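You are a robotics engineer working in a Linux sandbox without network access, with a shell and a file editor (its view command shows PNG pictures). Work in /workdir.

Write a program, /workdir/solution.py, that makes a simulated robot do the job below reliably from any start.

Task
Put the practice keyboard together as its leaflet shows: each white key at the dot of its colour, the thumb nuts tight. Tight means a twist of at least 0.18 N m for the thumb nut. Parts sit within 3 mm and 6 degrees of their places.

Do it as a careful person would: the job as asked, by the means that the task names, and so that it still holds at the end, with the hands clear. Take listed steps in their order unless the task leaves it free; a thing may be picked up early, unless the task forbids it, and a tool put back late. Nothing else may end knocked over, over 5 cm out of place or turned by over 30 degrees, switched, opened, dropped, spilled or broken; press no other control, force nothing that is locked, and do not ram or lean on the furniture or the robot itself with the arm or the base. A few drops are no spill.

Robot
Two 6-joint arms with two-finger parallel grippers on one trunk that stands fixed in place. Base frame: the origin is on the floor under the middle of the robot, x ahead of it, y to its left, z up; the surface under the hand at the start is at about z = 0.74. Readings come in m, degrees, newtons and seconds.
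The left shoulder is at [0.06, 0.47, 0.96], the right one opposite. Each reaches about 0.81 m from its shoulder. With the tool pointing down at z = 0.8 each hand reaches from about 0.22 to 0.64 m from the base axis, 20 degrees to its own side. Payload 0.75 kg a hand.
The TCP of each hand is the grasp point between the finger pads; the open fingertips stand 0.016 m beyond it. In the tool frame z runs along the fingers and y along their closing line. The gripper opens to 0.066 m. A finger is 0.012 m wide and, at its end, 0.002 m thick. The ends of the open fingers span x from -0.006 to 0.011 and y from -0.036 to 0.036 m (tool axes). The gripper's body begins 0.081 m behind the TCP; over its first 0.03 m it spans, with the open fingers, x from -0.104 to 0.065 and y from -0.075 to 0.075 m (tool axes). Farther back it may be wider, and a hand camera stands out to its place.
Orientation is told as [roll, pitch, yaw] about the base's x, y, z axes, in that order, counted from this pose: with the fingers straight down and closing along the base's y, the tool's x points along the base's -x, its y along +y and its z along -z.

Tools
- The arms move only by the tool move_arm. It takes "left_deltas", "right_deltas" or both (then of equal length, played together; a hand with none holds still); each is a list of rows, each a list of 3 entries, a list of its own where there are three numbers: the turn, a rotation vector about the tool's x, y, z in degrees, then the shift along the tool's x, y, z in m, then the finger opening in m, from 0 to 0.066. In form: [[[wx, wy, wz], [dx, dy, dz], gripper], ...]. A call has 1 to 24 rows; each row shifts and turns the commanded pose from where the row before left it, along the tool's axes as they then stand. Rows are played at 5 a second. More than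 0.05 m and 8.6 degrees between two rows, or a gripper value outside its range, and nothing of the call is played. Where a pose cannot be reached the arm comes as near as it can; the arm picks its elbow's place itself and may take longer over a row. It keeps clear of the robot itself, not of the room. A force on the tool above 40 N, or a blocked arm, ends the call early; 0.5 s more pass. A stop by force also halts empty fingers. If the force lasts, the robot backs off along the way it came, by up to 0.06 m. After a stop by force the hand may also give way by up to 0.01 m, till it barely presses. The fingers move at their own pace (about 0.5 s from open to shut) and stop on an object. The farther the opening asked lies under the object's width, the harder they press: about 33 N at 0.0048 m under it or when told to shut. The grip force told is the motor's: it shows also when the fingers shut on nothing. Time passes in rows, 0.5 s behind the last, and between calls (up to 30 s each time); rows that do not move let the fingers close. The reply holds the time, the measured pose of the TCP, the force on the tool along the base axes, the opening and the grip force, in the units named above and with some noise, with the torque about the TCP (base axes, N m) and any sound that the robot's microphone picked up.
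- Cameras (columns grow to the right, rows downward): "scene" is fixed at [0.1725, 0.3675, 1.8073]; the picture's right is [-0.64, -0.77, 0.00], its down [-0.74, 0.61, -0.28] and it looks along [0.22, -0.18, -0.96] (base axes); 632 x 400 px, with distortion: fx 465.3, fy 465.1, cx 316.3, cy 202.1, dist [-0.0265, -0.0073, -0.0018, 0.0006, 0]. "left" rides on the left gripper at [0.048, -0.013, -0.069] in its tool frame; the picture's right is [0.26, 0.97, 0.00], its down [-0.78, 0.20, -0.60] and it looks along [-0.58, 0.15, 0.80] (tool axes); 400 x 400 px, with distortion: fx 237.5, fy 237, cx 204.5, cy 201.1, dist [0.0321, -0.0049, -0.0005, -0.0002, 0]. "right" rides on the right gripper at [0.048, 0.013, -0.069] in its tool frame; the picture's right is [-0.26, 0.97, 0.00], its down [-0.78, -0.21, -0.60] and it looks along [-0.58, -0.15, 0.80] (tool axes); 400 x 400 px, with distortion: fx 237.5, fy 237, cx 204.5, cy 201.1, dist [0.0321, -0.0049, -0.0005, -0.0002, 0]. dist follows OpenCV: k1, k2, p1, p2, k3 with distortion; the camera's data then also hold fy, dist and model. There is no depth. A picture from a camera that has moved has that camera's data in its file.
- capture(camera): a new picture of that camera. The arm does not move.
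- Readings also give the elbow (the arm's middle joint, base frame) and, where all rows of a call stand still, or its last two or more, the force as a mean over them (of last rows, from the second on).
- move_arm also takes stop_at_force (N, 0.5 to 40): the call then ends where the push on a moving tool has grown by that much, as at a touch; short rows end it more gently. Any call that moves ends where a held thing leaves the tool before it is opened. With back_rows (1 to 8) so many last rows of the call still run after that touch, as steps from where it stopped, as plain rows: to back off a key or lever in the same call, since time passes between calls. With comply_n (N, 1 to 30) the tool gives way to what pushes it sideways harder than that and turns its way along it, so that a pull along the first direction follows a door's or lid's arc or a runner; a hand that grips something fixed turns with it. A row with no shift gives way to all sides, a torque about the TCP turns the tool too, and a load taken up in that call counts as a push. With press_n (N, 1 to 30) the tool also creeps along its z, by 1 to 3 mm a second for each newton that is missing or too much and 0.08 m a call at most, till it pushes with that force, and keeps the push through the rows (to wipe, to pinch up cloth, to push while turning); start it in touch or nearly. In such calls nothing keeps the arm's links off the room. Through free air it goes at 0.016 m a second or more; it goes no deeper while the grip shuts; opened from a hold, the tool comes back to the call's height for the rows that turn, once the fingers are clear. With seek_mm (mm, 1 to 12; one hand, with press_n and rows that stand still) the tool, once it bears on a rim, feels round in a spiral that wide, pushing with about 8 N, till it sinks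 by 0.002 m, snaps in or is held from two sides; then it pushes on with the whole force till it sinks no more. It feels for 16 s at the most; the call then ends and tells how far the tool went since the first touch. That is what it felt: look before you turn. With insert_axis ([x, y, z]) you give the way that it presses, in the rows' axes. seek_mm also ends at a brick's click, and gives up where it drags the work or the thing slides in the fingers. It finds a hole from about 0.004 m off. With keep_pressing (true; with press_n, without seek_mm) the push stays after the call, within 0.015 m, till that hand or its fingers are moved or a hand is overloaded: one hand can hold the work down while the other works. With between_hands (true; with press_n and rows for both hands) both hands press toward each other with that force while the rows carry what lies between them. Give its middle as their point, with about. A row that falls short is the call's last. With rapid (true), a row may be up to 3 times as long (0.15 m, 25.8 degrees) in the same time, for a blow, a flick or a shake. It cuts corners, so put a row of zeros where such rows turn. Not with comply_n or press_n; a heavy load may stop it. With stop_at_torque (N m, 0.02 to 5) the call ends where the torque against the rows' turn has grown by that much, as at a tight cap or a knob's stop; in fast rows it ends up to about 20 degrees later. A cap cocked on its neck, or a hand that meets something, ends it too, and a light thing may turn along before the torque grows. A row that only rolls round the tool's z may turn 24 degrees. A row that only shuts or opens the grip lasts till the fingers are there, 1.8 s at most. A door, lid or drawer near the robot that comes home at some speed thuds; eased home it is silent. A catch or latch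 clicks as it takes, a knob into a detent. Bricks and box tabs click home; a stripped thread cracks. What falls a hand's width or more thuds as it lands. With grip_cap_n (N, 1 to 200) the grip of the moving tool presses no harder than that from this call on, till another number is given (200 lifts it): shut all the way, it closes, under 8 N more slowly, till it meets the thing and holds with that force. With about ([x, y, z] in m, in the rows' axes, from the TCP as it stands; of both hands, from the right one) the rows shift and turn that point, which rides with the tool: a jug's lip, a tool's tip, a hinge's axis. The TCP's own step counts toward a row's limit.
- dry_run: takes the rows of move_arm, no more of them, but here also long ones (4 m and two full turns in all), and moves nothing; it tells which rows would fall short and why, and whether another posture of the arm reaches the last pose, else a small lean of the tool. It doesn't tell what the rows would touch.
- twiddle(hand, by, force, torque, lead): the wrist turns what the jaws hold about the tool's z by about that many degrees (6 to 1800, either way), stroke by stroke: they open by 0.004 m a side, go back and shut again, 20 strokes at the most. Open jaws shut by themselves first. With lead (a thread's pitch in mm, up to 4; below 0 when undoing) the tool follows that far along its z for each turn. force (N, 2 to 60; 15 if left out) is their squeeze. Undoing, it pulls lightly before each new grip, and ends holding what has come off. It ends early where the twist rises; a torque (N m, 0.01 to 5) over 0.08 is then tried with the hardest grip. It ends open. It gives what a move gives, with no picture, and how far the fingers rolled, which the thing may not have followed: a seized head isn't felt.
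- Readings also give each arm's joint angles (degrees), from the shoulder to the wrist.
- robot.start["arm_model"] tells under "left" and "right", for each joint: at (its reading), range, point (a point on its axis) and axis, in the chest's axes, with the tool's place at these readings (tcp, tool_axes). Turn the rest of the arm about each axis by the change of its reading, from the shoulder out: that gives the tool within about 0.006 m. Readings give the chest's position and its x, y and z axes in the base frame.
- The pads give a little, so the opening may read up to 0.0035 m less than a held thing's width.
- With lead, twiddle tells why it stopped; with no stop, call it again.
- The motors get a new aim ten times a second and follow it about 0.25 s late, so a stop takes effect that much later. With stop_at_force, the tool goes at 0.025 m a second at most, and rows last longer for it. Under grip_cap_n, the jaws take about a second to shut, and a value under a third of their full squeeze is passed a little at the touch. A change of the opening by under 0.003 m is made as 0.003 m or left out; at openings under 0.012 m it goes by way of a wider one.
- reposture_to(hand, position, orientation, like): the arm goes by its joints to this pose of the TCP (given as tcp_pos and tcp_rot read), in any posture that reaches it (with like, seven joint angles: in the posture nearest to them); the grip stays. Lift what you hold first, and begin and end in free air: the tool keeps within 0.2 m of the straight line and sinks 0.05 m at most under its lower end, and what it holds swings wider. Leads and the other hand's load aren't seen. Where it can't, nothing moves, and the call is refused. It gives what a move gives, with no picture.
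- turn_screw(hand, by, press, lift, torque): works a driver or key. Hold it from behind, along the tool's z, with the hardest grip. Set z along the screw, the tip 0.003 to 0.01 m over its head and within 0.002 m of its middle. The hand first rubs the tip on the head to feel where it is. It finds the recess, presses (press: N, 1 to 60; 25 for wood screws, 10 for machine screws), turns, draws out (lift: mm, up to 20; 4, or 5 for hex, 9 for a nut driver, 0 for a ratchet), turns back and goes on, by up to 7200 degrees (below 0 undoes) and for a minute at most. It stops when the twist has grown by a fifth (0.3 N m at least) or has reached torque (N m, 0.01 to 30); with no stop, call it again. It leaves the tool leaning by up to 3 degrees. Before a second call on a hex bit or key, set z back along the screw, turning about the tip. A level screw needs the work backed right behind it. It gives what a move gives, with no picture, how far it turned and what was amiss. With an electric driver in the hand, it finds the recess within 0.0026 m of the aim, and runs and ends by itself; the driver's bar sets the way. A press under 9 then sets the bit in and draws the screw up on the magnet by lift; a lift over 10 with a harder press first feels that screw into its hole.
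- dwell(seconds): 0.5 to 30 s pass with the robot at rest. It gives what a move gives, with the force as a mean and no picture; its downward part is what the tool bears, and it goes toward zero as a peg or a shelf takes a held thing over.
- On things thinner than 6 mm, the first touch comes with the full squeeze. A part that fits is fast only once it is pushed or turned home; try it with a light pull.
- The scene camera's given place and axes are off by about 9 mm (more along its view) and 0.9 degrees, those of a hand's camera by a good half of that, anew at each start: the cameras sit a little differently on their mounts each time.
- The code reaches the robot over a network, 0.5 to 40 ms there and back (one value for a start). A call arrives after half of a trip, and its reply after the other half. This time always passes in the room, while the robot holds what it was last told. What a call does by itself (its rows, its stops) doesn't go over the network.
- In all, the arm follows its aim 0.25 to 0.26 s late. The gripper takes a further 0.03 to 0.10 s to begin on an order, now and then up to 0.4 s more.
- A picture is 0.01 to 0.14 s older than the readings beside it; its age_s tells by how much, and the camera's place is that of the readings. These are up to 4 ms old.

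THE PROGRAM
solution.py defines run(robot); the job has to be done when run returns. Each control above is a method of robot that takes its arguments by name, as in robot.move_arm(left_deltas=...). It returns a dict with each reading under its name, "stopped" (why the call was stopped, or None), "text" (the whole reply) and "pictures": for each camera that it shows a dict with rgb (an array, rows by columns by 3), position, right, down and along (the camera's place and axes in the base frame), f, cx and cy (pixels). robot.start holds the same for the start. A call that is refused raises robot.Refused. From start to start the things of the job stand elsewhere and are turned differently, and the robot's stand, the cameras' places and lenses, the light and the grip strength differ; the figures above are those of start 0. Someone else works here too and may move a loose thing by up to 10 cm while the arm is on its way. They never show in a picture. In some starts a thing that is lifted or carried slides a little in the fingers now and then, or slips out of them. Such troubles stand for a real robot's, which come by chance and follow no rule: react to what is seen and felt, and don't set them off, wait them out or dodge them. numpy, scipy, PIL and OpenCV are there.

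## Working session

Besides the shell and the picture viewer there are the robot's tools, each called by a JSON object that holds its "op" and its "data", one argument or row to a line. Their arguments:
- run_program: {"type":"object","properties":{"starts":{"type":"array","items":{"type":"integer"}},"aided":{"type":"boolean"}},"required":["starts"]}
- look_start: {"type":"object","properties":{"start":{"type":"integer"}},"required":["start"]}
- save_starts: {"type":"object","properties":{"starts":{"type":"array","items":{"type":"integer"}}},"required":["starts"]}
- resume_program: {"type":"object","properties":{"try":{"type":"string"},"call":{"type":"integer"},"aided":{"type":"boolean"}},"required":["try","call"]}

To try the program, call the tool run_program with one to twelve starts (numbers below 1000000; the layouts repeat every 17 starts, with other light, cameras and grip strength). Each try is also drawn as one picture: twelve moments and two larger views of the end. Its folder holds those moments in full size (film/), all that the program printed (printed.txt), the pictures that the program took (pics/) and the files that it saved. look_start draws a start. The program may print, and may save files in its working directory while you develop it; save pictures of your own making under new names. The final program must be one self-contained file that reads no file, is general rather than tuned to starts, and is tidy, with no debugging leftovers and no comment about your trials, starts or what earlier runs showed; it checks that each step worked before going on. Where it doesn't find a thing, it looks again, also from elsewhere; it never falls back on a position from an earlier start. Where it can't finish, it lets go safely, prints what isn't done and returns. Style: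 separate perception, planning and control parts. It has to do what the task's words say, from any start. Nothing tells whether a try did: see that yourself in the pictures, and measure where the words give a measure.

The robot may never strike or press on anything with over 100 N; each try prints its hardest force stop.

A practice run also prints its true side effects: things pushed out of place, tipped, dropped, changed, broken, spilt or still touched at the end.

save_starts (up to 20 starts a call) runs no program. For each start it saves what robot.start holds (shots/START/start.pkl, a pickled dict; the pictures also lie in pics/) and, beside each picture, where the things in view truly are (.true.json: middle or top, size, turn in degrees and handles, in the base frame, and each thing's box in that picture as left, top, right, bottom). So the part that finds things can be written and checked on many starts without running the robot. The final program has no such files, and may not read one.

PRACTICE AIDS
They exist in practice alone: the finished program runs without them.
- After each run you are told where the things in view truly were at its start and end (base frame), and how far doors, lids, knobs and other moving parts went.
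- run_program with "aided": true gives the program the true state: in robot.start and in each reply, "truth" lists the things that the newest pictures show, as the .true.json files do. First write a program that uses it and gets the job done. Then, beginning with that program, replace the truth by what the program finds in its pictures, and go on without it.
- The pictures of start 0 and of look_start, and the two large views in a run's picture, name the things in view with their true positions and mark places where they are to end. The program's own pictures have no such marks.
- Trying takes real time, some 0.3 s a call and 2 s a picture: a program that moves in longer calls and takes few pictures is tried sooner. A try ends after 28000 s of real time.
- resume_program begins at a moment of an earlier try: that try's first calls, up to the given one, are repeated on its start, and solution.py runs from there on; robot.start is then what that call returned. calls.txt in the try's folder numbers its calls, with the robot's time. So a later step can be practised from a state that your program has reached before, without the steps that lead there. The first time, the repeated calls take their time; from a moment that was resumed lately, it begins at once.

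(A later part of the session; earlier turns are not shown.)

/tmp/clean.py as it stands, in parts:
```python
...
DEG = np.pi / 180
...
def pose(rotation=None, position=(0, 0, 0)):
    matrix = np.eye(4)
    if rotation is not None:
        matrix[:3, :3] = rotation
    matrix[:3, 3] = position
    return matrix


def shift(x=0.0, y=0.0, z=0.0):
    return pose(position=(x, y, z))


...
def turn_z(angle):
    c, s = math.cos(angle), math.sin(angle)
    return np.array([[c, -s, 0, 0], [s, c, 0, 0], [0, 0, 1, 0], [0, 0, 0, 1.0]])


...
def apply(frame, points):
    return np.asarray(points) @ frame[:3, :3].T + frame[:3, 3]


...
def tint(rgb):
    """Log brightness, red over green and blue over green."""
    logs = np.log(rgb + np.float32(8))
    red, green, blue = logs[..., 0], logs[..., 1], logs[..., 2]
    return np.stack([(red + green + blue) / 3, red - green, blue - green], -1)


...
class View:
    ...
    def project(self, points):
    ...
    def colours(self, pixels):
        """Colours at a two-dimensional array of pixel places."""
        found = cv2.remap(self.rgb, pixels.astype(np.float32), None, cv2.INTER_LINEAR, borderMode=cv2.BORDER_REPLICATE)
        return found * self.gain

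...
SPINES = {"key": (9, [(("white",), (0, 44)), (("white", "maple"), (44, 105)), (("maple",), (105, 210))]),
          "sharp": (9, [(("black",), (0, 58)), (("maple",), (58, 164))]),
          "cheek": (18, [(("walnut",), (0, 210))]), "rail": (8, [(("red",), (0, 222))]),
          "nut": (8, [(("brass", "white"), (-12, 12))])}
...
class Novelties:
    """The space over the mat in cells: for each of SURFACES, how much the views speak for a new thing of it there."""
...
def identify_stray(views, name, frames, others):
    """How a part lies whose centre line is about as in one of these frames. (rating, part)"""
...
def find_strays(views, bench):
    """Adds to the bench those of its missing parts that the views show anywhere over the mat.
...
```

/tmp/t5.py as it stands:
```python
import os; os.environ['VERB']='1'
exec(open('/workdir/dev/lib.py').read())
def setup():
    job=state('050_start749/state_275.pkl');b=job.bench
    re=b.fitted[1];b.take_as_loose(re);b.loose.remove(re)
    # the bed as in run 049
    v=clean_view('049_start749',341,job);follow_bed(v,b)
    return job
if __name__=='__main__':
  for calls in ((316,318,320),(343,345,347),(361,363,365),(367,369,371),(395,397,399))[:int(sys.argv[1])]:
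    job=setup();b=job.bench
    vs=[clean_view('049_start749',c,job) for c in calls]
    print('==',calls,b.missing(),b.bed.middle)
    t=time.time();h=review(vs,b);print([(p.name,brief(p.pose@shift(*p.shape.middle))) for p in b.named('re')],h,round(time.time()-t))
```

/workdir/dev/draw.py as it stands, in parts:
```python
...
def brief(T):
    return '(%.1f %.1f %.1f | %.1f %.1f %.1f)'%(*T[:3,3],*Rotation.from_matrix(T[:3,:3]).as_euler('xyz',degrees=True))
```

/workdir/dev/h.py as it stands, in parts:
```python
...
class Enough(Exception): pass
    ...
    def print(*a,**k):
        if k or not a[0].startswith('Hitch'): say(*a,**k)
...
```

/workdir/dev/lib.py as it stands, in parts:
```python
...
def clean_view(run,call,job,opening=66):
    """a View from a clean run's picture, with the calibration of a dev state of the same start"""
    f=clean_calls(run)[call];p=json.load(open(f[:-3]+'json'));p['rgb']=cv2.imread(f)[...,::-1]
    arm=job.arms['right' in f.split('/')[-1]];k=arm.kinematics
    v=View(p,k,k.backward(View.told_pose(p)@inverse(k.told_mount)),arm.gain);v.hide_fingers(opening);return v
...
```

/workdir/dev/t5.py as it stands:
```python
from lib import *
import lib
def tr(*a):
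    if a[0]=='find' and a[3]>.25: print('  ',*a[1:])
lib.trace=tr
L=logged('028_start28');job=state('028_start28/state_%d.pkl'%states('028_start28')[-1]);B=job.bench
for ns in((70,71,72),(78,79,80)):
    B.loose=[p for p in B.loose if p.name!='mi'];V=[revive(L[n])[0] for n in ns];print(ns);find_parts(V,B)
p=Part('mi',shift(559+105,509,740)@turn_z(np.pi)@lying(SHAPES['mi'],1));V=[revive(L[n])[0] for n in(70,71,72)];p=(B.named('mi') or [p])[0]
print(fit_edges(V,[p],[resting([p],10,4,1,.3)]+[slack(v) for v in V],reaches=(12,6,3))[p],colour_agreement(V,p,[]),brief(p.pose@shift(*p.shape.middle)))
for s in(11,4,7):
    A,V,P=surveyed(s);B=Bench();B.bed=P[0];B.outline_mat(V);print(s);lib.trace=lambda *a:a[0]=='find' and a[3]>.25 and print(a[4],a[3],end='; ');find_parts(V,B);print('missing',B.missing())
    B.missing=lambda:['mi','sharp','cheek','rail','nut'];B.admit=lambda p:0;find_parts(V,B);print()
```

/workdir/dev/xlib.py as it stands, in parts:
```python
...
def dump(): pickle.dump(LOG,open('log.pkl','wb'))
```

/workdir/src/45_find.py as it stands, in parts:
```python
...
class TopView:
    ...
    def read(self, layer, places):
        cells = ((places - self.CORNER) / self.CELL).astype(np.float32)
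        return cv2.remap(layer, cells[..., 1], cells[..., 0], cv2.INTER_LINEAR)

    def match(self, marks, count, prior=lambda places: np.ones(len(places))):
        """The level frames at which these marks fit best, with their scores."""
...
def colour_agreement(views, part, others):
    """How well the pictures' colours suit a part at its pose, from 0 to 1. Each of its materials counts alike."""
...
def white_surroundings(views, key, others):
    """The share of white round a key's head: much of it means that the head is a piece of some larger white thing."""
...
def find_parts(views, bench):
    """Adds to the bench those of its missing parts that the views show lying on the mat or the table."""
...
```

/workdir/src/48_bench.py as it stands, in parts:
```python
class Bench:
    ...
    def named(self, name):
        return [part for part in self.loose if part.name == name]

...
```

```bash
cd /workdir && cat src/15_looks.py src/40_fit.py | head -380
```

```text
# ======================================================================
# The kit: what each part looks like and where it belongs
# ======================================================================

# Each material's log brightness, red over green and blue over green when it faces up, then the spread of the three.
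LOOKS = {
    "anything": (4.50, -0.03, -0.03, 0.80, 0.30, 0.30),
    "mat": (4.30, -0.18, 0.08, 0.50, 0.07, 0.06),
    "walnut": (4.36, 0.28, -0.20, 0.30, 0.09, 0.08),
    "maple": (5.10, 0.17, -0.33, 0.25, 0.07, 0.09),
    "white": (5.42, -0.01, -0.03, 0.20, 0.05, 0.06),
    "black": (3.90, -0.03, 0.00, 0.35, 0.05, 0.05),
    "steel": (4.90, 0.02, -0.03, 0.50, 0.08, 0.07),
    "hole": (3.30, 0.24, -0.30, 0.55, 0.22, 0.25),
    "bore": (3.30, 0.35, -0.55, 0.50, 0.40, 0.30),
    "felt": (4.55, -0.41, -0.43, 0.30, 0.13, 0.13),
    "crimson": (4.15, 0.85, 0.04, 0.30, 0.18, 0.08),
    "red": (4.55, 0.72, -0.04, 0.35, 0.20, 0.08),
    "brass": (4.65, 0.16, -0.78, 0.40, 0.09, 0.20),
    "lead": (4.76, -0.03, 0.03, 0.30, 0.07, 0.09),
    "do": (4.65, 0.85, -0.03, 0.30, 0.20, 0.09),
    "re": (4.85, 0.50, -0.62, 0.30, 0.11, 0.18),
    "mi": (4.98, 0.16, -0.90, 0.30, 0.08, 0.25),
    "fa": (4.58, -0.48, -0.42, 0.30, 0.15, 0.13),
    "sol": (4.66, -0.70, 0.01, 0.30, 0.20, 0.08),
    "la": (4.56, -0.36, 0.48, 0.30, 0.12, 0.15),
    "si": (4.62, 0.33, 0.50, 0.30, 0.12, 0.15),
}
MATERIAL = {name: index for index, name in enumerate(LOOKS)}
BOX, ROD, BALL = range(3)

SHINY = (MATERIAL["steel"], MATERIAL["brass"])
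# ======================================================================
# Perception: fitting known shapes to the edges in a picture
# ======================================================================

TINT_MEAN = np.array([look[:3] for look in LOOKS.values()])
TINT_SPREAD = np.array([look[3:] for look in LOOKS.values()])


def tint(rgb):
    """Log brightness, red over green and blue over green."""
    logs = np.log(rgb + np.float32(8))
    red, green, blue = logs[..., 0], logs[..., 1], logs[..., 2]
    return np.stack([(red + green + blue) / 3, red - green, blue - green], -1)


def expected_tint(material, shade):
    """The mean and the spread of a material's tint; shade runs from 0 (facing up) to 1 (facing sideways)."""
    shade = shade[..., None] * (1, 0, 0)
    darker = np.where(material == MATERIAL["walnut"], 0.25, 0.7)[..., None]
    return TINT_MEAN[material] - darker * shade, TINT_SPREAD[material] + 0.15 * shade


def tint_misfit(tints, material, shade):
    """How far tints are from a material's, in squared spreads. Glare and over-exposure wash a colour out."""
    mean, spread = (np.float32(value) for value in expected_tint(material, shade))
    excess = tints[..., :1] - mean[..., :1]
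    chroma = tints[..., 1:] - mean[..., 1:] * np.exp(-np.maximum(excess, 0))
    return (excess[..., 0] / spread[..., 0]) ** 2 + ((chroma / spread[..., 1:]) ** 2).sum(-1)


class View:
    """One picture, the place of its camera and the pixels that the fingers leave free."""

    def __init__(self, picture, kinematics, joints, gain):
        self.rgb, self.gain = np.ascontiguousarray(picture["rgb"], np.uint8), gain
        self.kinematics, self.joints = kinematics, joints
        self.focal = np.array([picture["f"], picture.get("fy", picture["f"])], float)
        self.centre = np.array([picture["cx"], picture["cy"]], float)
        self.distortion = np.array(picture.get("dist", np.zeros(5)), float)
        self.pose = kinematics.camera(joints)
        self.free = np.ones(self.rgb.shape[:2], np.uint8)

    @staticmethod
    def told_pose(picture):
        axes = np.column_stack([picture["right"], picture["down"], picture["along"]])
        return pose(Rotation.from_matrix(axes).as_matrix(), 1000 * np.asarray(picture["position"]))

    def project(self, points):
        local = apply(inverse(self.pose), points)
        depth = np.maximum(local[..., 2], 1e-3 + np.hypot(local[..., 0], local[..., 1]) / 6)
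        x, y = local[..., 0] / depth, local[..., 1] / depth
        k1, k2, p1, p2, _ = self.distortion
        r2 = np.minimum(x * x + y * y, 2.0)
        gain = 1 + k1 * r2 + k2 * r2 * r2
        bent = [x * gain + 2 * p1 * x * y + p2 * (r2 + 2 * x * x), y * gain + p1 * (r2 + 2 * y * y) + 2 * p2 * x * y]
        return np.stack(bent, -1) * self.focal + self.centre

    def rays(self, pixels):
        flat = (np.asarray(pixels, float).reshape(-1, 1, 2) - self.centre) / self.focal
        flat = cv2.undistortPoints(flat, np.eye(3), self.distortion)[:, 0]
        return unit(np.c_[flat, np.ones(len(flat))]) @ self.pose[:3, :3].T

    def shows(self, pixels):
        height, width = self.free.shape
        u, v = np.rint(pixels[..., 0]).astype(int), np.rint(pixels[..., 1]).astype(int)
        inside = (u > 1) & (v > 1) & (u < width - 2) & (v < height - 2)
        return inside & (self.free[np.clip(v, 0, height - 1), np.clip(u, 0, width - 1)] > 0)

    def colours(self, pixels):
        """Colours at a two-dimensional array of pixel places."""
        found = cv2.remap(self.rgb, pixels.astype(np.float32), None, cv2.INTER_LINEAR, borderMode=cv2.BORDER_REPLICATE)
        return found * self.gain

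    def blank(self, mask, points, border):
        """Clears, in a mask of this picture, whatever the hull of these points covers."""
        points = points[apply(inverse(self.pose), points)[:, 2] > 1]
        if len(points) > 2:
            hull = cv2.convexHull(np.rint(self.project(points)).astype(np.int32))
            cv2.fillConvexPoly(mask, hull, 0)
            cv2.polylines(mask, [hull], True, 0, 2 * border + 1)

    def hide_fingers(self, opening, border=4):
        tool = self.pose @ inverse(self.kinematics.mount)
        self.free[:] = 1
        for side, span in itertools.product((-1, 1), ((15, 0), (0, -48), (-48, -80))):
            corners = np.array([c for z in np.linspace(*span, 16)
                                for c in itertools.product(*finger_slice(z, opening, side))])
            inner = np.abs(corners[:, 1]) < opening / 2 + 2
            corners[:, 1] += side * inner * np.maximum(5 - corners[:, 2], 0) * np.where(corners[:, 0] > 0, 0.13, 0.04)
            self.blank(self.free, apply(tool, corners), border)

    def finger_colour(self):
        """The grey fingers' colour, relative to its green: the camera's colour cast."""
        self.hide_fingers(WIDE_OPEN, 0)
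        inside = cv2.erode(1 - self.free, np.ones((15, 15), np.uint8)) > 0
        colours = cv2.blur(self.rgb.astype(np.float32), (5, 5))[inside] + 0.5
        colours = colours[colours[:, 1] <= np.percentile(colours[:, 1], 75)]
        return np.median(colours / colours[:, 1:2], 0)


def first_hits(view, bodies, pixels):
    """What should be seen at these pixels: distance, shade, body (-1 for none), solid, face and material."""
    rays = view.rays(pixels)
    distance, shade = np.full(len(rays), np.inf), np.zeros(len(rays))
    found = np.tile([-1, -1, -1, MATERIAL["anything"]], (len(rays), 1))
    for index, body in enumerate(bodies):
        reach, solid, face = body.shape.cast(apply(inverse(body.pose), view.pose[:3, 3]), rays @ body.pose[:3, :3])
        nearer = reach < distance
        if nearer.any():
            solid, face = solid[nearer], face[nearer]
            distance[nearer], shade[nearer] = reach[nearer], 1 - np.abs(body.pose[2, face])
            found[nearer] = np.c_[np.full(len(solid), index), solid, face, body.shape.material[solid]]
    return (distance, shade, *found.T)


class Edges:
    """The outline points of some bodies that a view should show, and the colour steps found near each."""

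    def __init__(self, view, bodies, others, reach, spacing=5.0):
        self.view, self.bodies = view, bodies
        columns = zip(*(self._outline(index, spacing) for index in range(len(bodies))))
        self.body, self.solid, self.line, self.local, self.pixel, self.normal = map(np.concatenate, columns)
        self.offset = self.merit = np.zeros((0, 1))
        if len(self.body):
            self._keep_visible(bodies + others)
        if len(self.body):
            self._find_steps(reach)
            # The points of one straight edge err together, so a long edge counts little more than a short one.
            bearing = np.int64(np.arctan2(*self.normal.T) % (2 * np.pi) / (np.pi / 2))
            _, edge, length = np.unique(np.c_[self.body, self.line, bearing] @ (10 ** 6, 5, 1), False, True, True)
            self.weight = 1.5 / (1 + length[edge] / 4)

    def _outline(self, index, spacing):
        body, view = self.bodies[index], self.view
        shape, eye = body.shape, apply(inverse(body.pose), view.pose[:3, 3])
        local, limb = shape.edge_point.copy(), shape.edge_radius != 0
        local[limb] += shape.edge_radius[limb, None] * unit(np.cross(shape.edge_step[limb], local[limb] - eye))
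        pixel = view.project(apply(body.pose, local))
        along = view.project(apply(body.pose, local + 0.1 * shape.edge_step)) - pixel
        stride = np.clip(np.rint(0.1 * spacing / (np.linalg.norm(along, axis=1) + 1e-6)), 1, 99).astype(int)
        keep = view.shows(pixel) & (shape.edge_rank % stride == 0)
        normal = unit(along[keep]) @ np.array([[0.0, 1.0], [-1.0, 0.0]])
        owner = np.full(keep.sum(), index)
        return owner, shape.edge_solid[keep], shape.edge_line[keep], local[keep], pixel[keep], normal

    def points(self):
        frames = np.array([body.pose for body in self.bodies])[self.body]
        return np.einsum("nij,nj->ni", frames[:, :3, :3], self.local) + frames[:, :3, 3]

    def _keep_visible(self, bodies):
        depth = np.linalg.norm(self.points() - self.view.pose[:3, 3], axis=1)
        probes = np.concatenate([self.pixel - 0.8 * self.normal, self.pixel + 0.8 * self.normal])
        hits = first_hits(self.view, bodies, probes)
        distance, shade, body, solid, face, material = (column.reshape(2, -1) for column in hits)
        close = np.abs(distance - depth) < 0.6 + 0.012 * depth
        own = (body == self.body) & (solid == self.solid)
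        hidden = (distance < depth) & ~close & ~own
        distinct = (material[0] != material[1]) | ((face[0] != face[1]) & ~np.isin(material[0], SHINY))
        inside = body == self.body
        keep = (own & (close | ~inside[::-1])).any(0) & ~hidden.any(0) & distinct
        # A crease right beside the silhouette can't be told from it.
        crease = np.flatnonzero(keep & inside.all(0) & (face[0] != face[1]))
        if len(crease):
            probes = np.concatenate([self.pixel[crease] + k * self.normal[crease] for k in (-3.5, 3.5)])
            keep[crease] = (first_hits(self.view, self.bodies, probes)[2].reshape(2, -1) == self.body[crease]).all(0)
        self.sides, self.shades = material.T, shade.T
        for name in ("body", "solid", "line", "local", "pixel", "normal", "sides", "shades"):
            setattr(self, name, getattr(self, name)[keep])

    def _find_steps(self, reach, count=4):
        """Keeps the likeliest colour steps across each outline point: their offsets and how well they fit."""
        offsets = np.arange(-reach - 2, reach + 2.1, 0.5)
        line = self.pixel[:, None] + offsets[:, None] * self.normal[:, None]
        along = self.normal[:, None, ::-1] * (1, -1)
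        profile = sum(self.view.colours(line + k * along) for k in (-1.2, 0, 1.2)) / 3
        slope = np.linalg.norm(profile[:, 5:-1] + profile[:, 4:-2] - profile[:, 2:-4] - profile[:, 1:-5], axis=2)
        before, here, after = slope[:, :-2], slope[:, 1:-1], slope[:, 2:]
        peak = (here > before) & (here >= after) & self.view.shows(line[:, 4:-4])
        place = offsets[4:-4] + 0.25 * (after - before) / np.maximum(2 * here - before - after, 1e-6)
        tints = tint(profile)
        first, second = tints[:, 1:-7], tints[:, 7:-1]
        mean, spread = expected_tint(self.sides[:, :, None], self.shades[:, :, None])
        spread = spread + (0.15, 0.04, 0.05)
        blur = 0.25 * np.abs(second - first)
        misfit = (((first - mean[:, 0]) / (spread[:, 0] + blur)) ** 2
                  + ((second - mean[:, 1]) / (spread[:, 1] + blur)) ** 2).sum(2)
        wanted = mean[:, 1] - mean[:, 0]
        leeway = 0.6 * np.hypot(spread[:, 0], spread[:, 1]) + 0.2 * np.abs(wanted)
        misfit += (((second - first - 0.8 * wanted) / leeway) ** 2).sum(2)
        merit = peak * here ** 2 / (here ** 2 + 14.0 ** 2) / (1 + (misfit / 9) ** 3)
        best = np.argsort(-merit, axis=1)[:, :count]
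        self.offset, self.merit = np.take_along_axis(place, best, 1), np.take_along_axis(merit, best, 1)
        self.offset[self.merit == 0] = 0

    def gaps(self, width):
        """How far each point is from the steps near it, and the belief that one of them is its own."""
        moved = ((self.view.project(self.points()) - self.pixel) * self.normal).sum(1)
        gap = self.offset - moved[:, None]
        weight = self.merit * np.exp(-0.5 * (gap / width) ** 2)
        total = weight.sum(1)
        return (weight * gap).sum(1) / (total + 1e-12), total / (total + 0.08)

    def gradients(self):
        """The change of each point's offset in pixels per millimetre that it moves."""
        local = apply(inverse(self.view.pose), self.points())
        flat = self.normal * self.view.focal / local[:, 2:]
        return np.c_[flat, -(flat * local[:, :2]).sum(1) / local[:, 2]] @ self.view.pose[:3, :3].T

    def crosswise(self):
        """Which of the points tell where their body is along its length."""
        lengthwise = np.array([body.pose[:3, 0] for body in self.bodies])[self.body]
        return np.abs((unit(self.gradients()) * lengthwise).sum(1)) > 0.5


class Freedom:
    """Lets things (bodies or views) move together, by about `spread` (mm, degrees) along a frame's axes."""

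    def __init__(self, members, frame, spread):
        self.members, self.frame = members, frame.copy()
        self.spread = np.array(spread, float) * (1, 1, 1, DEG, DEG, DEG)
        self.moved, self.doubt = np.zeros(6), self.spread.copy()

    def slopes(self, edges, points, gradients):
        sign = np.array([(body in self.members) - (edges.view in self.members) for body in edges.bodies])[edges.body]
        if not sign.any():
            return None
        pull = gradients @ self.frame[:3, :3] * sign[:, None]
        return np.c_[pull, np.cross(apply(inverse(self.frame), points), pull)]

    def move(self, twist):
        self.moved += twist
        motion = self.frame @ from_twist(twist) @ inverse(self.frame)
        for member in self.members:
            member.pose = rigid(motion @ member.pose)


def slack(view, load=(), distance=1.2, angle=0.35):
    """The freedom of a hand's camera, with the hand's load, to be a little off the place that its arm's joints give."""
    freedom = Freedom([view, *load], view.kinematics.camera(view.joints), [distance] * 3 + [angle] * 3)
    freedom.moved = to_twist(inverse(freedom.frame) @ view.pose)
    return freedom


def resting(parts, distance, angle, lift=0.3, tilt=0.15):
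    """The freedom of things to slide on what they lie on, and to sit a little higher or askew."""
    first = parts[0]
    frame = shift(*first.middle) @ turn_z(heading(first.pose))
    length, width, _ = first.shape.size
    return Freedom(parts, frame, (distance, distance, lift, tilt * min(2.5, length / width), tilt, angle))


def in_hand(part, tool, looseness):
    """The freedom of a part to slide and swivel between the pads, which keep it in their middle and square to them."""
    pad = tool @ shift(PAD_MIDDLE, 0, 10)
    freedom = Freedom([part], pad, (looseness, 0.8, looseness, 0.4, 2.5 * looseness, 0.7))
    held = inverse(pad) @ part.pose
    across = held[:3, np.abs(held[1, :3]).argmax()]
    across = across * np.sign(across[1])
    if across[1] > 0.99:
        middle = apply(held, (0, 0, part.shape.high[0, 2] / 2))
        freedom.moved[1::2] = middle @ across, across[2], -across[0]
    return freedom


class Calibration:
    """The freedom of an arm's errors, which move all of its views."""

    def __init__(self, kinematics, views):
        self.kinematics, self.spread, self.moved = kinematics, kinematics.ERROR_SPREAD, kinematics.errors
        self.effects = {view: self._effects(view.joints) for view in views if view.kinematics is kinematics}

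    def _effects(self, joints):
        back, columns = inverse(self.kinematics.camera(joints)), []
        for nudge in 0.01 * np.eye(len(self.spread)):
            self.kinematics.errors += nudge
            columns.append(to_twist(back @ self.kinematics.camera(joints)) / 0.01)
            self.kinematics.errors -= nudge
        return np.column_stack(columns)

    def slopes(self, edges, points, gradients):
        if edges.view not in self.effects:
            return None
        return slack(edges.view).slopes(edges, points, gradients) @ self.effects[edges.view]

    def move(self, step):
        offsets = {view: inverse(self.kinematics.camera(view.joints)) @ view.pose for view in self.effects}
        self.kinematics.errors += step
        for view, offset in offsets.items():
            view.pose = rigid(self.kinematics.camera(view.joints) @ offset)


def improve(outlines, freedoms, width):
    """One Gauss-Newton step of all freedoms toward the colour steps."""
    stiffness = 1 / np.concatenate([freedom.spread for freedom in freedoms]) ** 2
    columns = np.split(np.arange(len(stiffness)), np.cumsum([len(freedom.spread) for freedom in freedoms])[:-1])
    matrix, pull = np.diag(stiffness), -stiffness * np.concatenate([freedom.moved for freedom in freedoms])
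    for edges in outlines:
        gap, belief = edges.gaps(width)
        points, gradients = edges.points(), edges.gradients()
        blocks = [(own, freedom.slopes(edges, points, gradients)) for own, freedom in zip(columns, freedoms)]
        blocks = [block for block in blocks if block[1] is not None]
        if blocks:
            used, slopes = (np.hstack(column) for column in zip(*blocks))
            weighted = slopes.T * (belief * edges.weight / (1.5 * width) ** 2)
            matrix[np.ix_(used, used)] += weighted @ slopes
            pull[used] += weighted @ gap
    doubt = np.linalg.inv(matrix)
    for own, freedom in zip(columns, freedoms):
        freedom.move(doubt[own] @ pull)
        freedom.doubt = np.sqrt(doubt[own, own])


class Support(collections.namedtuple("Support", "share count crosswise")):
    """The share of a body's visible outline that was found, its number of points, and the share found across it."""

    @property
    def rating(self):
        return self.share * self.count / (self.count + 4) * min(1.0, 0.3 + self.crosswise)


def fit_edges(views, bodies, freedoms, others=(), reaches=(8, 3), spacing=5.0):
    """Moves things so that their outlines meet the pictures' edges, and returns each body's Support.

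    The `others` only hide what is behind them.
    """
    outlines = []
    for reach in reaches:
        outlines = [Edges(view, list(bodies), list(others), reach, spacing) for view in views]
        outlines = [edges for edges in outlines if len(edges.body)]
        if outlines and freedoms:
            for width in np.geomspace(reach / 2, max(0.6, reach / 8), 5):
                improve(outlines, freedoms, width)
    found = np.vstack([np.zeros((0, 3))]
                      + [np.c_[edges.body, edges.gaps(0.7)[1], edges.crosswise()] for edges in outlines])
    supports = {}
    for index, body in enumerate(bodies):
        _, belief, crosswise = found[found[:, 0] == index].T
        supports[body] = Support(belief.sum() / max(len(belief), 1), len(belief),
                                 (belief @ crosswise + 1.8) / (crosswise.sum() + 3))
    return supports
```

```bash
cd /workdir && cat dev/draw.py | head -40; cat > /tmp/t6.py <<'E'
exec(open('/tmp/t5.py').read().split("if __name__")[0])
ims=[]
for calls in ((316,318,320),(343,345,347),(367,369,371)):
    job=setup();b=job.bench
    vs=[clean_view('049_start749',c,job) for c in calls]
    if calls[0]!=343: find_parts(vs,b)
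    else: find_strays(vs,b)
    pickle.dump([p.pose for p in b.named('re')],open('/tmp/ph%d.pkl'%calls[0],'wb'))
    for v in vs:
        im=v.rgb.copy()
        for p in b.named('re'):
            for q in v.project(apply(p.pose,p.shape.edge_point[::12])): cv2.circle(im,(int(q[0]),int(q[1])),0,(255,0,255),-1)
        ims.append(im)
im=np.vstack([np.hstack(ims[i:i+3]) for i in (0,3,6)])
cv2.imwrite('/workdir/pics/p.png',im[...,::-1]);print(b.mat.round())
E
python3 /tmp/t6.py | tail -5
```

```text
def overlay(view,bodies,z=2,spacing=5):
    im=view.rgb.copy();im[view.free==0,2]+=30
    im=cv2.resize(im,None,fx=z,fy=z,interpolation=cv2.INTER_CUBIC)
    if bodies:
        E=Edges(view,list(bodies),[],3,spacing)
        if len(E.body):
            for p,w in zip(view.project(E.points()),E.gaps(0.7)[1]): cv2.circle(im,tuple(np.rint(((p+.5)*z-.5)*4).astype(int).tolist()),2+int(z),(0,255,0) if w>.5 else (255,0,255),-1,cv2.LINE_AA,2)
    return im
def brief(T):
    return '(%.1f %.1f %.1f | %.1f %.1f %.1f)'%(*T[:3,3],*Rotation.from_matrix(T[:3,:3]).as_euler('xyz',degrees=True))
find key 0.6 0.72 re (220.7 380.7 767.8 | 30.9 4.0 -95.2)
[[ 215. -303.]
 [ 553. -307.]
 [ 561.  530.]
 [ 224.  533.]]
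```

View /workdir/pics/p.png

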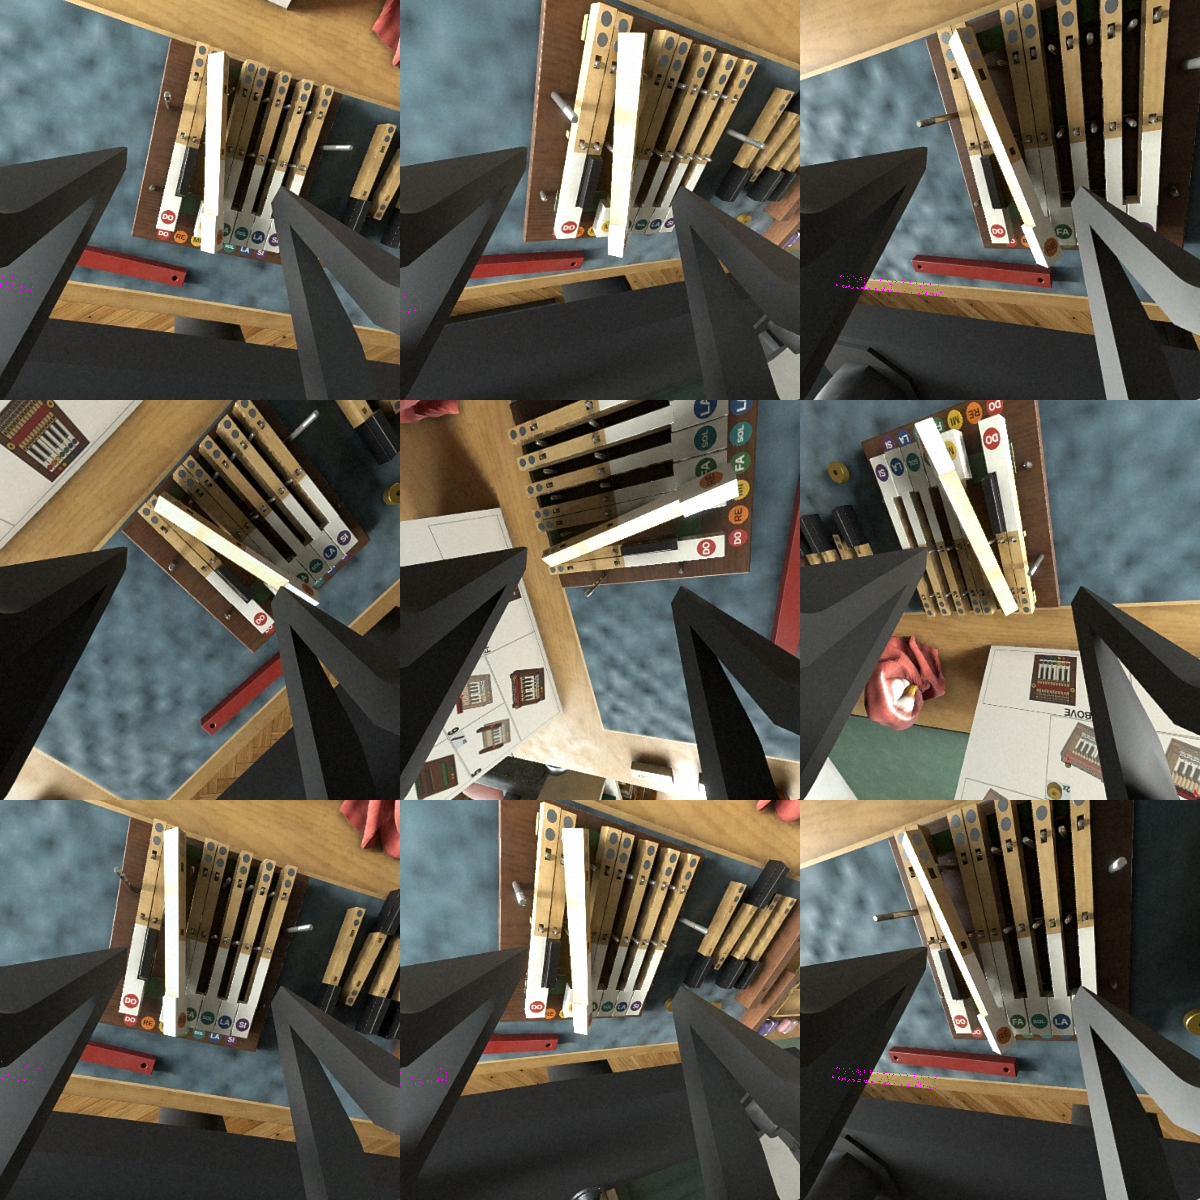

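```bash
cd /workdir && cat > /tmp/t7.py <<'E'
exec(open('/tmp/t5.py').read().split("if __name__")[0])
for calls in ((316,318,320),(343,345,347),(367,369,371)):
    job=setup();b=job.bench
    vs=[clean_view('049_start749',c,job) for c in calls]
    fr=shift(429.5,130,813)@turn_z(9*DEG)@shift(-105,0,-9)
    r,p=identify_stray(vs,'re',[fr,shift(y=5)@fr],b.things);print(calls,round(r,2),brief(p.pose@shift(*p.shape.middle)),round(colour_agreement(vs,p,b.things),2),white_surroundings(vs,p,b.things))
    sp=Novelties(vs,b);print([brief(f@shift(105,0,9)) for f in sp.match('key',6)])
    SPINES['key'][1][2]=(("maple","white"),(105,210))
    print([brief(f@shift(105,0,9)) for f in sp.match('key',6)])
    SPINES['key'][1][2]=(("maple",),(105,210))
    for v in vs:
        pts=apply(p.pose,[(x,0,9) for x in (20,60,120,150,190)]);print(tint(v.colours(v.project(pts)[None]))[0].round(2).tolist(),v.gain.round(2))
E
python3 /tmp/t7.py | cut -c1-330
```

```text
(316, 318, 320) 0.38 (431.5 130.9 813.0 | 55.2 2.3 11.6) 0.54 0.0
['(514.9 156.8 798.3 | 0.0 20.0 16.0)', '(541.2 161.5 800.0 | -0.0 16.0 16.0)', '(537.6 158.9 812.4 | -0.0 4.0 12.0)', '(498.1 141.2 827.0 | 0.0 -8.0 4.0)', '(524.0 156.2 814.0 | 0.0 -4.0 12.0)', '(491.0 154.6 812.9 | 0.0 -4.0 16.0)']
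['(427.9 137.3 811.0 | 0.0 0.0 12.0)', '(430.5 137.6 812.9 | 0.0 -4.0 -168.0)', '(474.5 142.8 818.8 | -0.0 -4.0 8.0)', '(477.3 146.2 807.0 | 0.0 0.0 12.0)', '(475.3 140.0 824.9 | 0.0 8.0 12.0)', '(503.4 154.0 800.4 | 0.0 20.0 16.0)']
[[5.53000020980835, -0.019999999552965164, 0.07000000029802322], [5.519999980926514, -0.019999999552965164, 0.07000000029802322], [5.53000020980835, -0.019999999552965164, 0.07000000029802322], [5.519999980926514, -0.019999999552965164, 0.07000000029802322], [5.53000020980835, -0.019999999552965164, 0.07000000029802322]] [0.92 0
[[5.53000020980835, -0.019999999552965164, 0.07000000029802322], [5.5, -0.029999999329447746, 0.029999999329447746], [5.510000228881836, -0.019999999552965164, 0.05999999865889549], [5.480000019073486, -0.029999999329447746, -0.05000000074505806], [5.519999980926514, -0.009999999776482582, 0.07999999821186066]] [0.92 0.94 1.01]
[[4.670000076293945, 0.009999999776482582, -0.07999999821186066], [5.53000020980835, -0.019999999552965164, 0.05999999865889549], [5.460000038146973, 0.009999999776482582, 0.019999999552965164], [5.449999809265137, -0.0, -0.05999999865889549], [5.21999979019165, 0.019999999552965164, -0.029999999329447746]] [0.92 0.94 1.01]
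(343, 345, 347) 0.35 (430.4 134.2 817.1 | 51.9 -0.5 13.0) 0.49 0.0
['(532.9 156.7 795.4 | 0.0 20.0 12.0)', '(520.7 149.1 793.1 | 0.0 20.0 4.0)', '(508.8 146.9 791.2 | -0.0 8.0 8.0)', '(490.6 155.1 803.0 | 0.0 0.0 16.0)', '(541.2 152.6 803.8 | 0.0 20.0 4.0)', '(539.2 151.0 794.3 | -0.0 28.0 4.0)']
['(437.4 139.0 813.1 | 0.0 4.0 8.0)', '(459.2 142.4 807.9 | -0.0 8.0 8.0)', '(434.9 138.4 816.5 | -0.0 -4.0 8.0)', '(477.8 142.6 799.3 | 0.0 4.0 8.0)', '(466.9 142.4 816.5 | -0.0 -4.0 8.0)', '(432.6 134.6 799.0 | 0.0 0.0 12.0)']
[[5.519999980926514, -0.03999999910593033, 0.07000000029802322], [5.460000038146973, -0.029999999329447746, -0.09000000357627869], [5.480000019073486, -0.03999999910593033, -0.03999999910593033], [5.440000057220459, -0.029999999329447746, -0.11999999731779099], [5.5, -0.03999999910593033, 0.019999999552965164]] [0.92 0.94 1.01]
[[5.510000228881836, -0.019999999552965164, 0.05000000074505806], [5.53000020980835, -0.019999999552965164, 0.07000000029802322], [5.510000228881836, -0.029999999329447746, 0.03999999910593033], [5.480000019073486, -0.019999999552965164, -0.07000000029802322], [5.510000228881836, -0.019999999552965164, 0.019999999552965164]] [0.
[[5.53000020980835, -0.019999999552965164, 0.05999999865889549], [5.489999771118164, -0.009999999776482582, -0.029999999329447746], [5.5, -0.019999999552965164, -0.009999999776482582], [5.489999771118164, -0.019999999552965164, -0.05000000074505806], [5.489999771118164, -0.029999999329447746, -0.019999999552965164]] [0.92 0.94 1
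(367, 369, 371) 0.4 (431.6 130.7 812.7 | 55.3 2.3 11.7) 0.55 0.0
['(516.7 159.0 801.0 | -0.0 12.0 16.0)', '(483.5 152.4 815.0 | 0.0 0.0 16.0)', '(514.1 159.1 798.3 | -0.0 20.0 20.0)', '(535.0 164.5 797.8 | 0.0 16.0 20.0)', '(501.4 141.1 822.8 | 0.0 -8.0 4.0)', '(537.6 154.9 816.4 | -0.0 4.0 12.0)']
['(430.0 138.6 811.2 | 0.0 -4.0 -168.0)', '(422.4 135.9 811.0 | 0.0 0.0 8.0)', '(441.6 139.0 815.0 | 0.0 0.0 8.0)', '(436.2 134.5 824.5 | -0.0 4.0 12.0)', '(422.1 131.8 813.9 | 0.0 4.0 -168.0)', '(464.1 143.1 809.7 | -0.0 -8.0 12.0)']
[[5.420000076293945, -0.029999999329447746, 0.03999999910593033], [5.510000228881836, -0.029999999329447746, 0.05999999865889549], [5.519999980926514, -0.029999999329447746, 0.07000000029802322], [5.519999980926514, -0.029999999329447746, 0.05999999865889549], [5.53000020980835, -0.019999999552965164, 0.05999999865889549]] [0.92
[[5.519999980926514, -0.019999999552965164, 0.05999999865889549], [5.53000020980835, -0.019999999552965164, 0.07000000029802322], [5.53000020980835, -0.019999999552965164, 0.07000000029802322], [5.519999980926514, -0.019999999552965164, 0.05999999865889549], [5.53000020980835, -0.019999999552965164, 0.05999999865889549]] [0.92 0
[[4.489999771118164, 0.17000000178813934, -0.1599999964237213], [4.699999809265137, 0.03999999910593033, -0.07000000029802322], [4.269999980926514, 0.23999999463558197, -0.4099999964237213], [4.289999961853027, 0.2199999988079071, -0.38999998569488525], [4.400000095367432, 0.1899999976158142, -0.3499999940395355]] [0.92 0.94 1.0
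```

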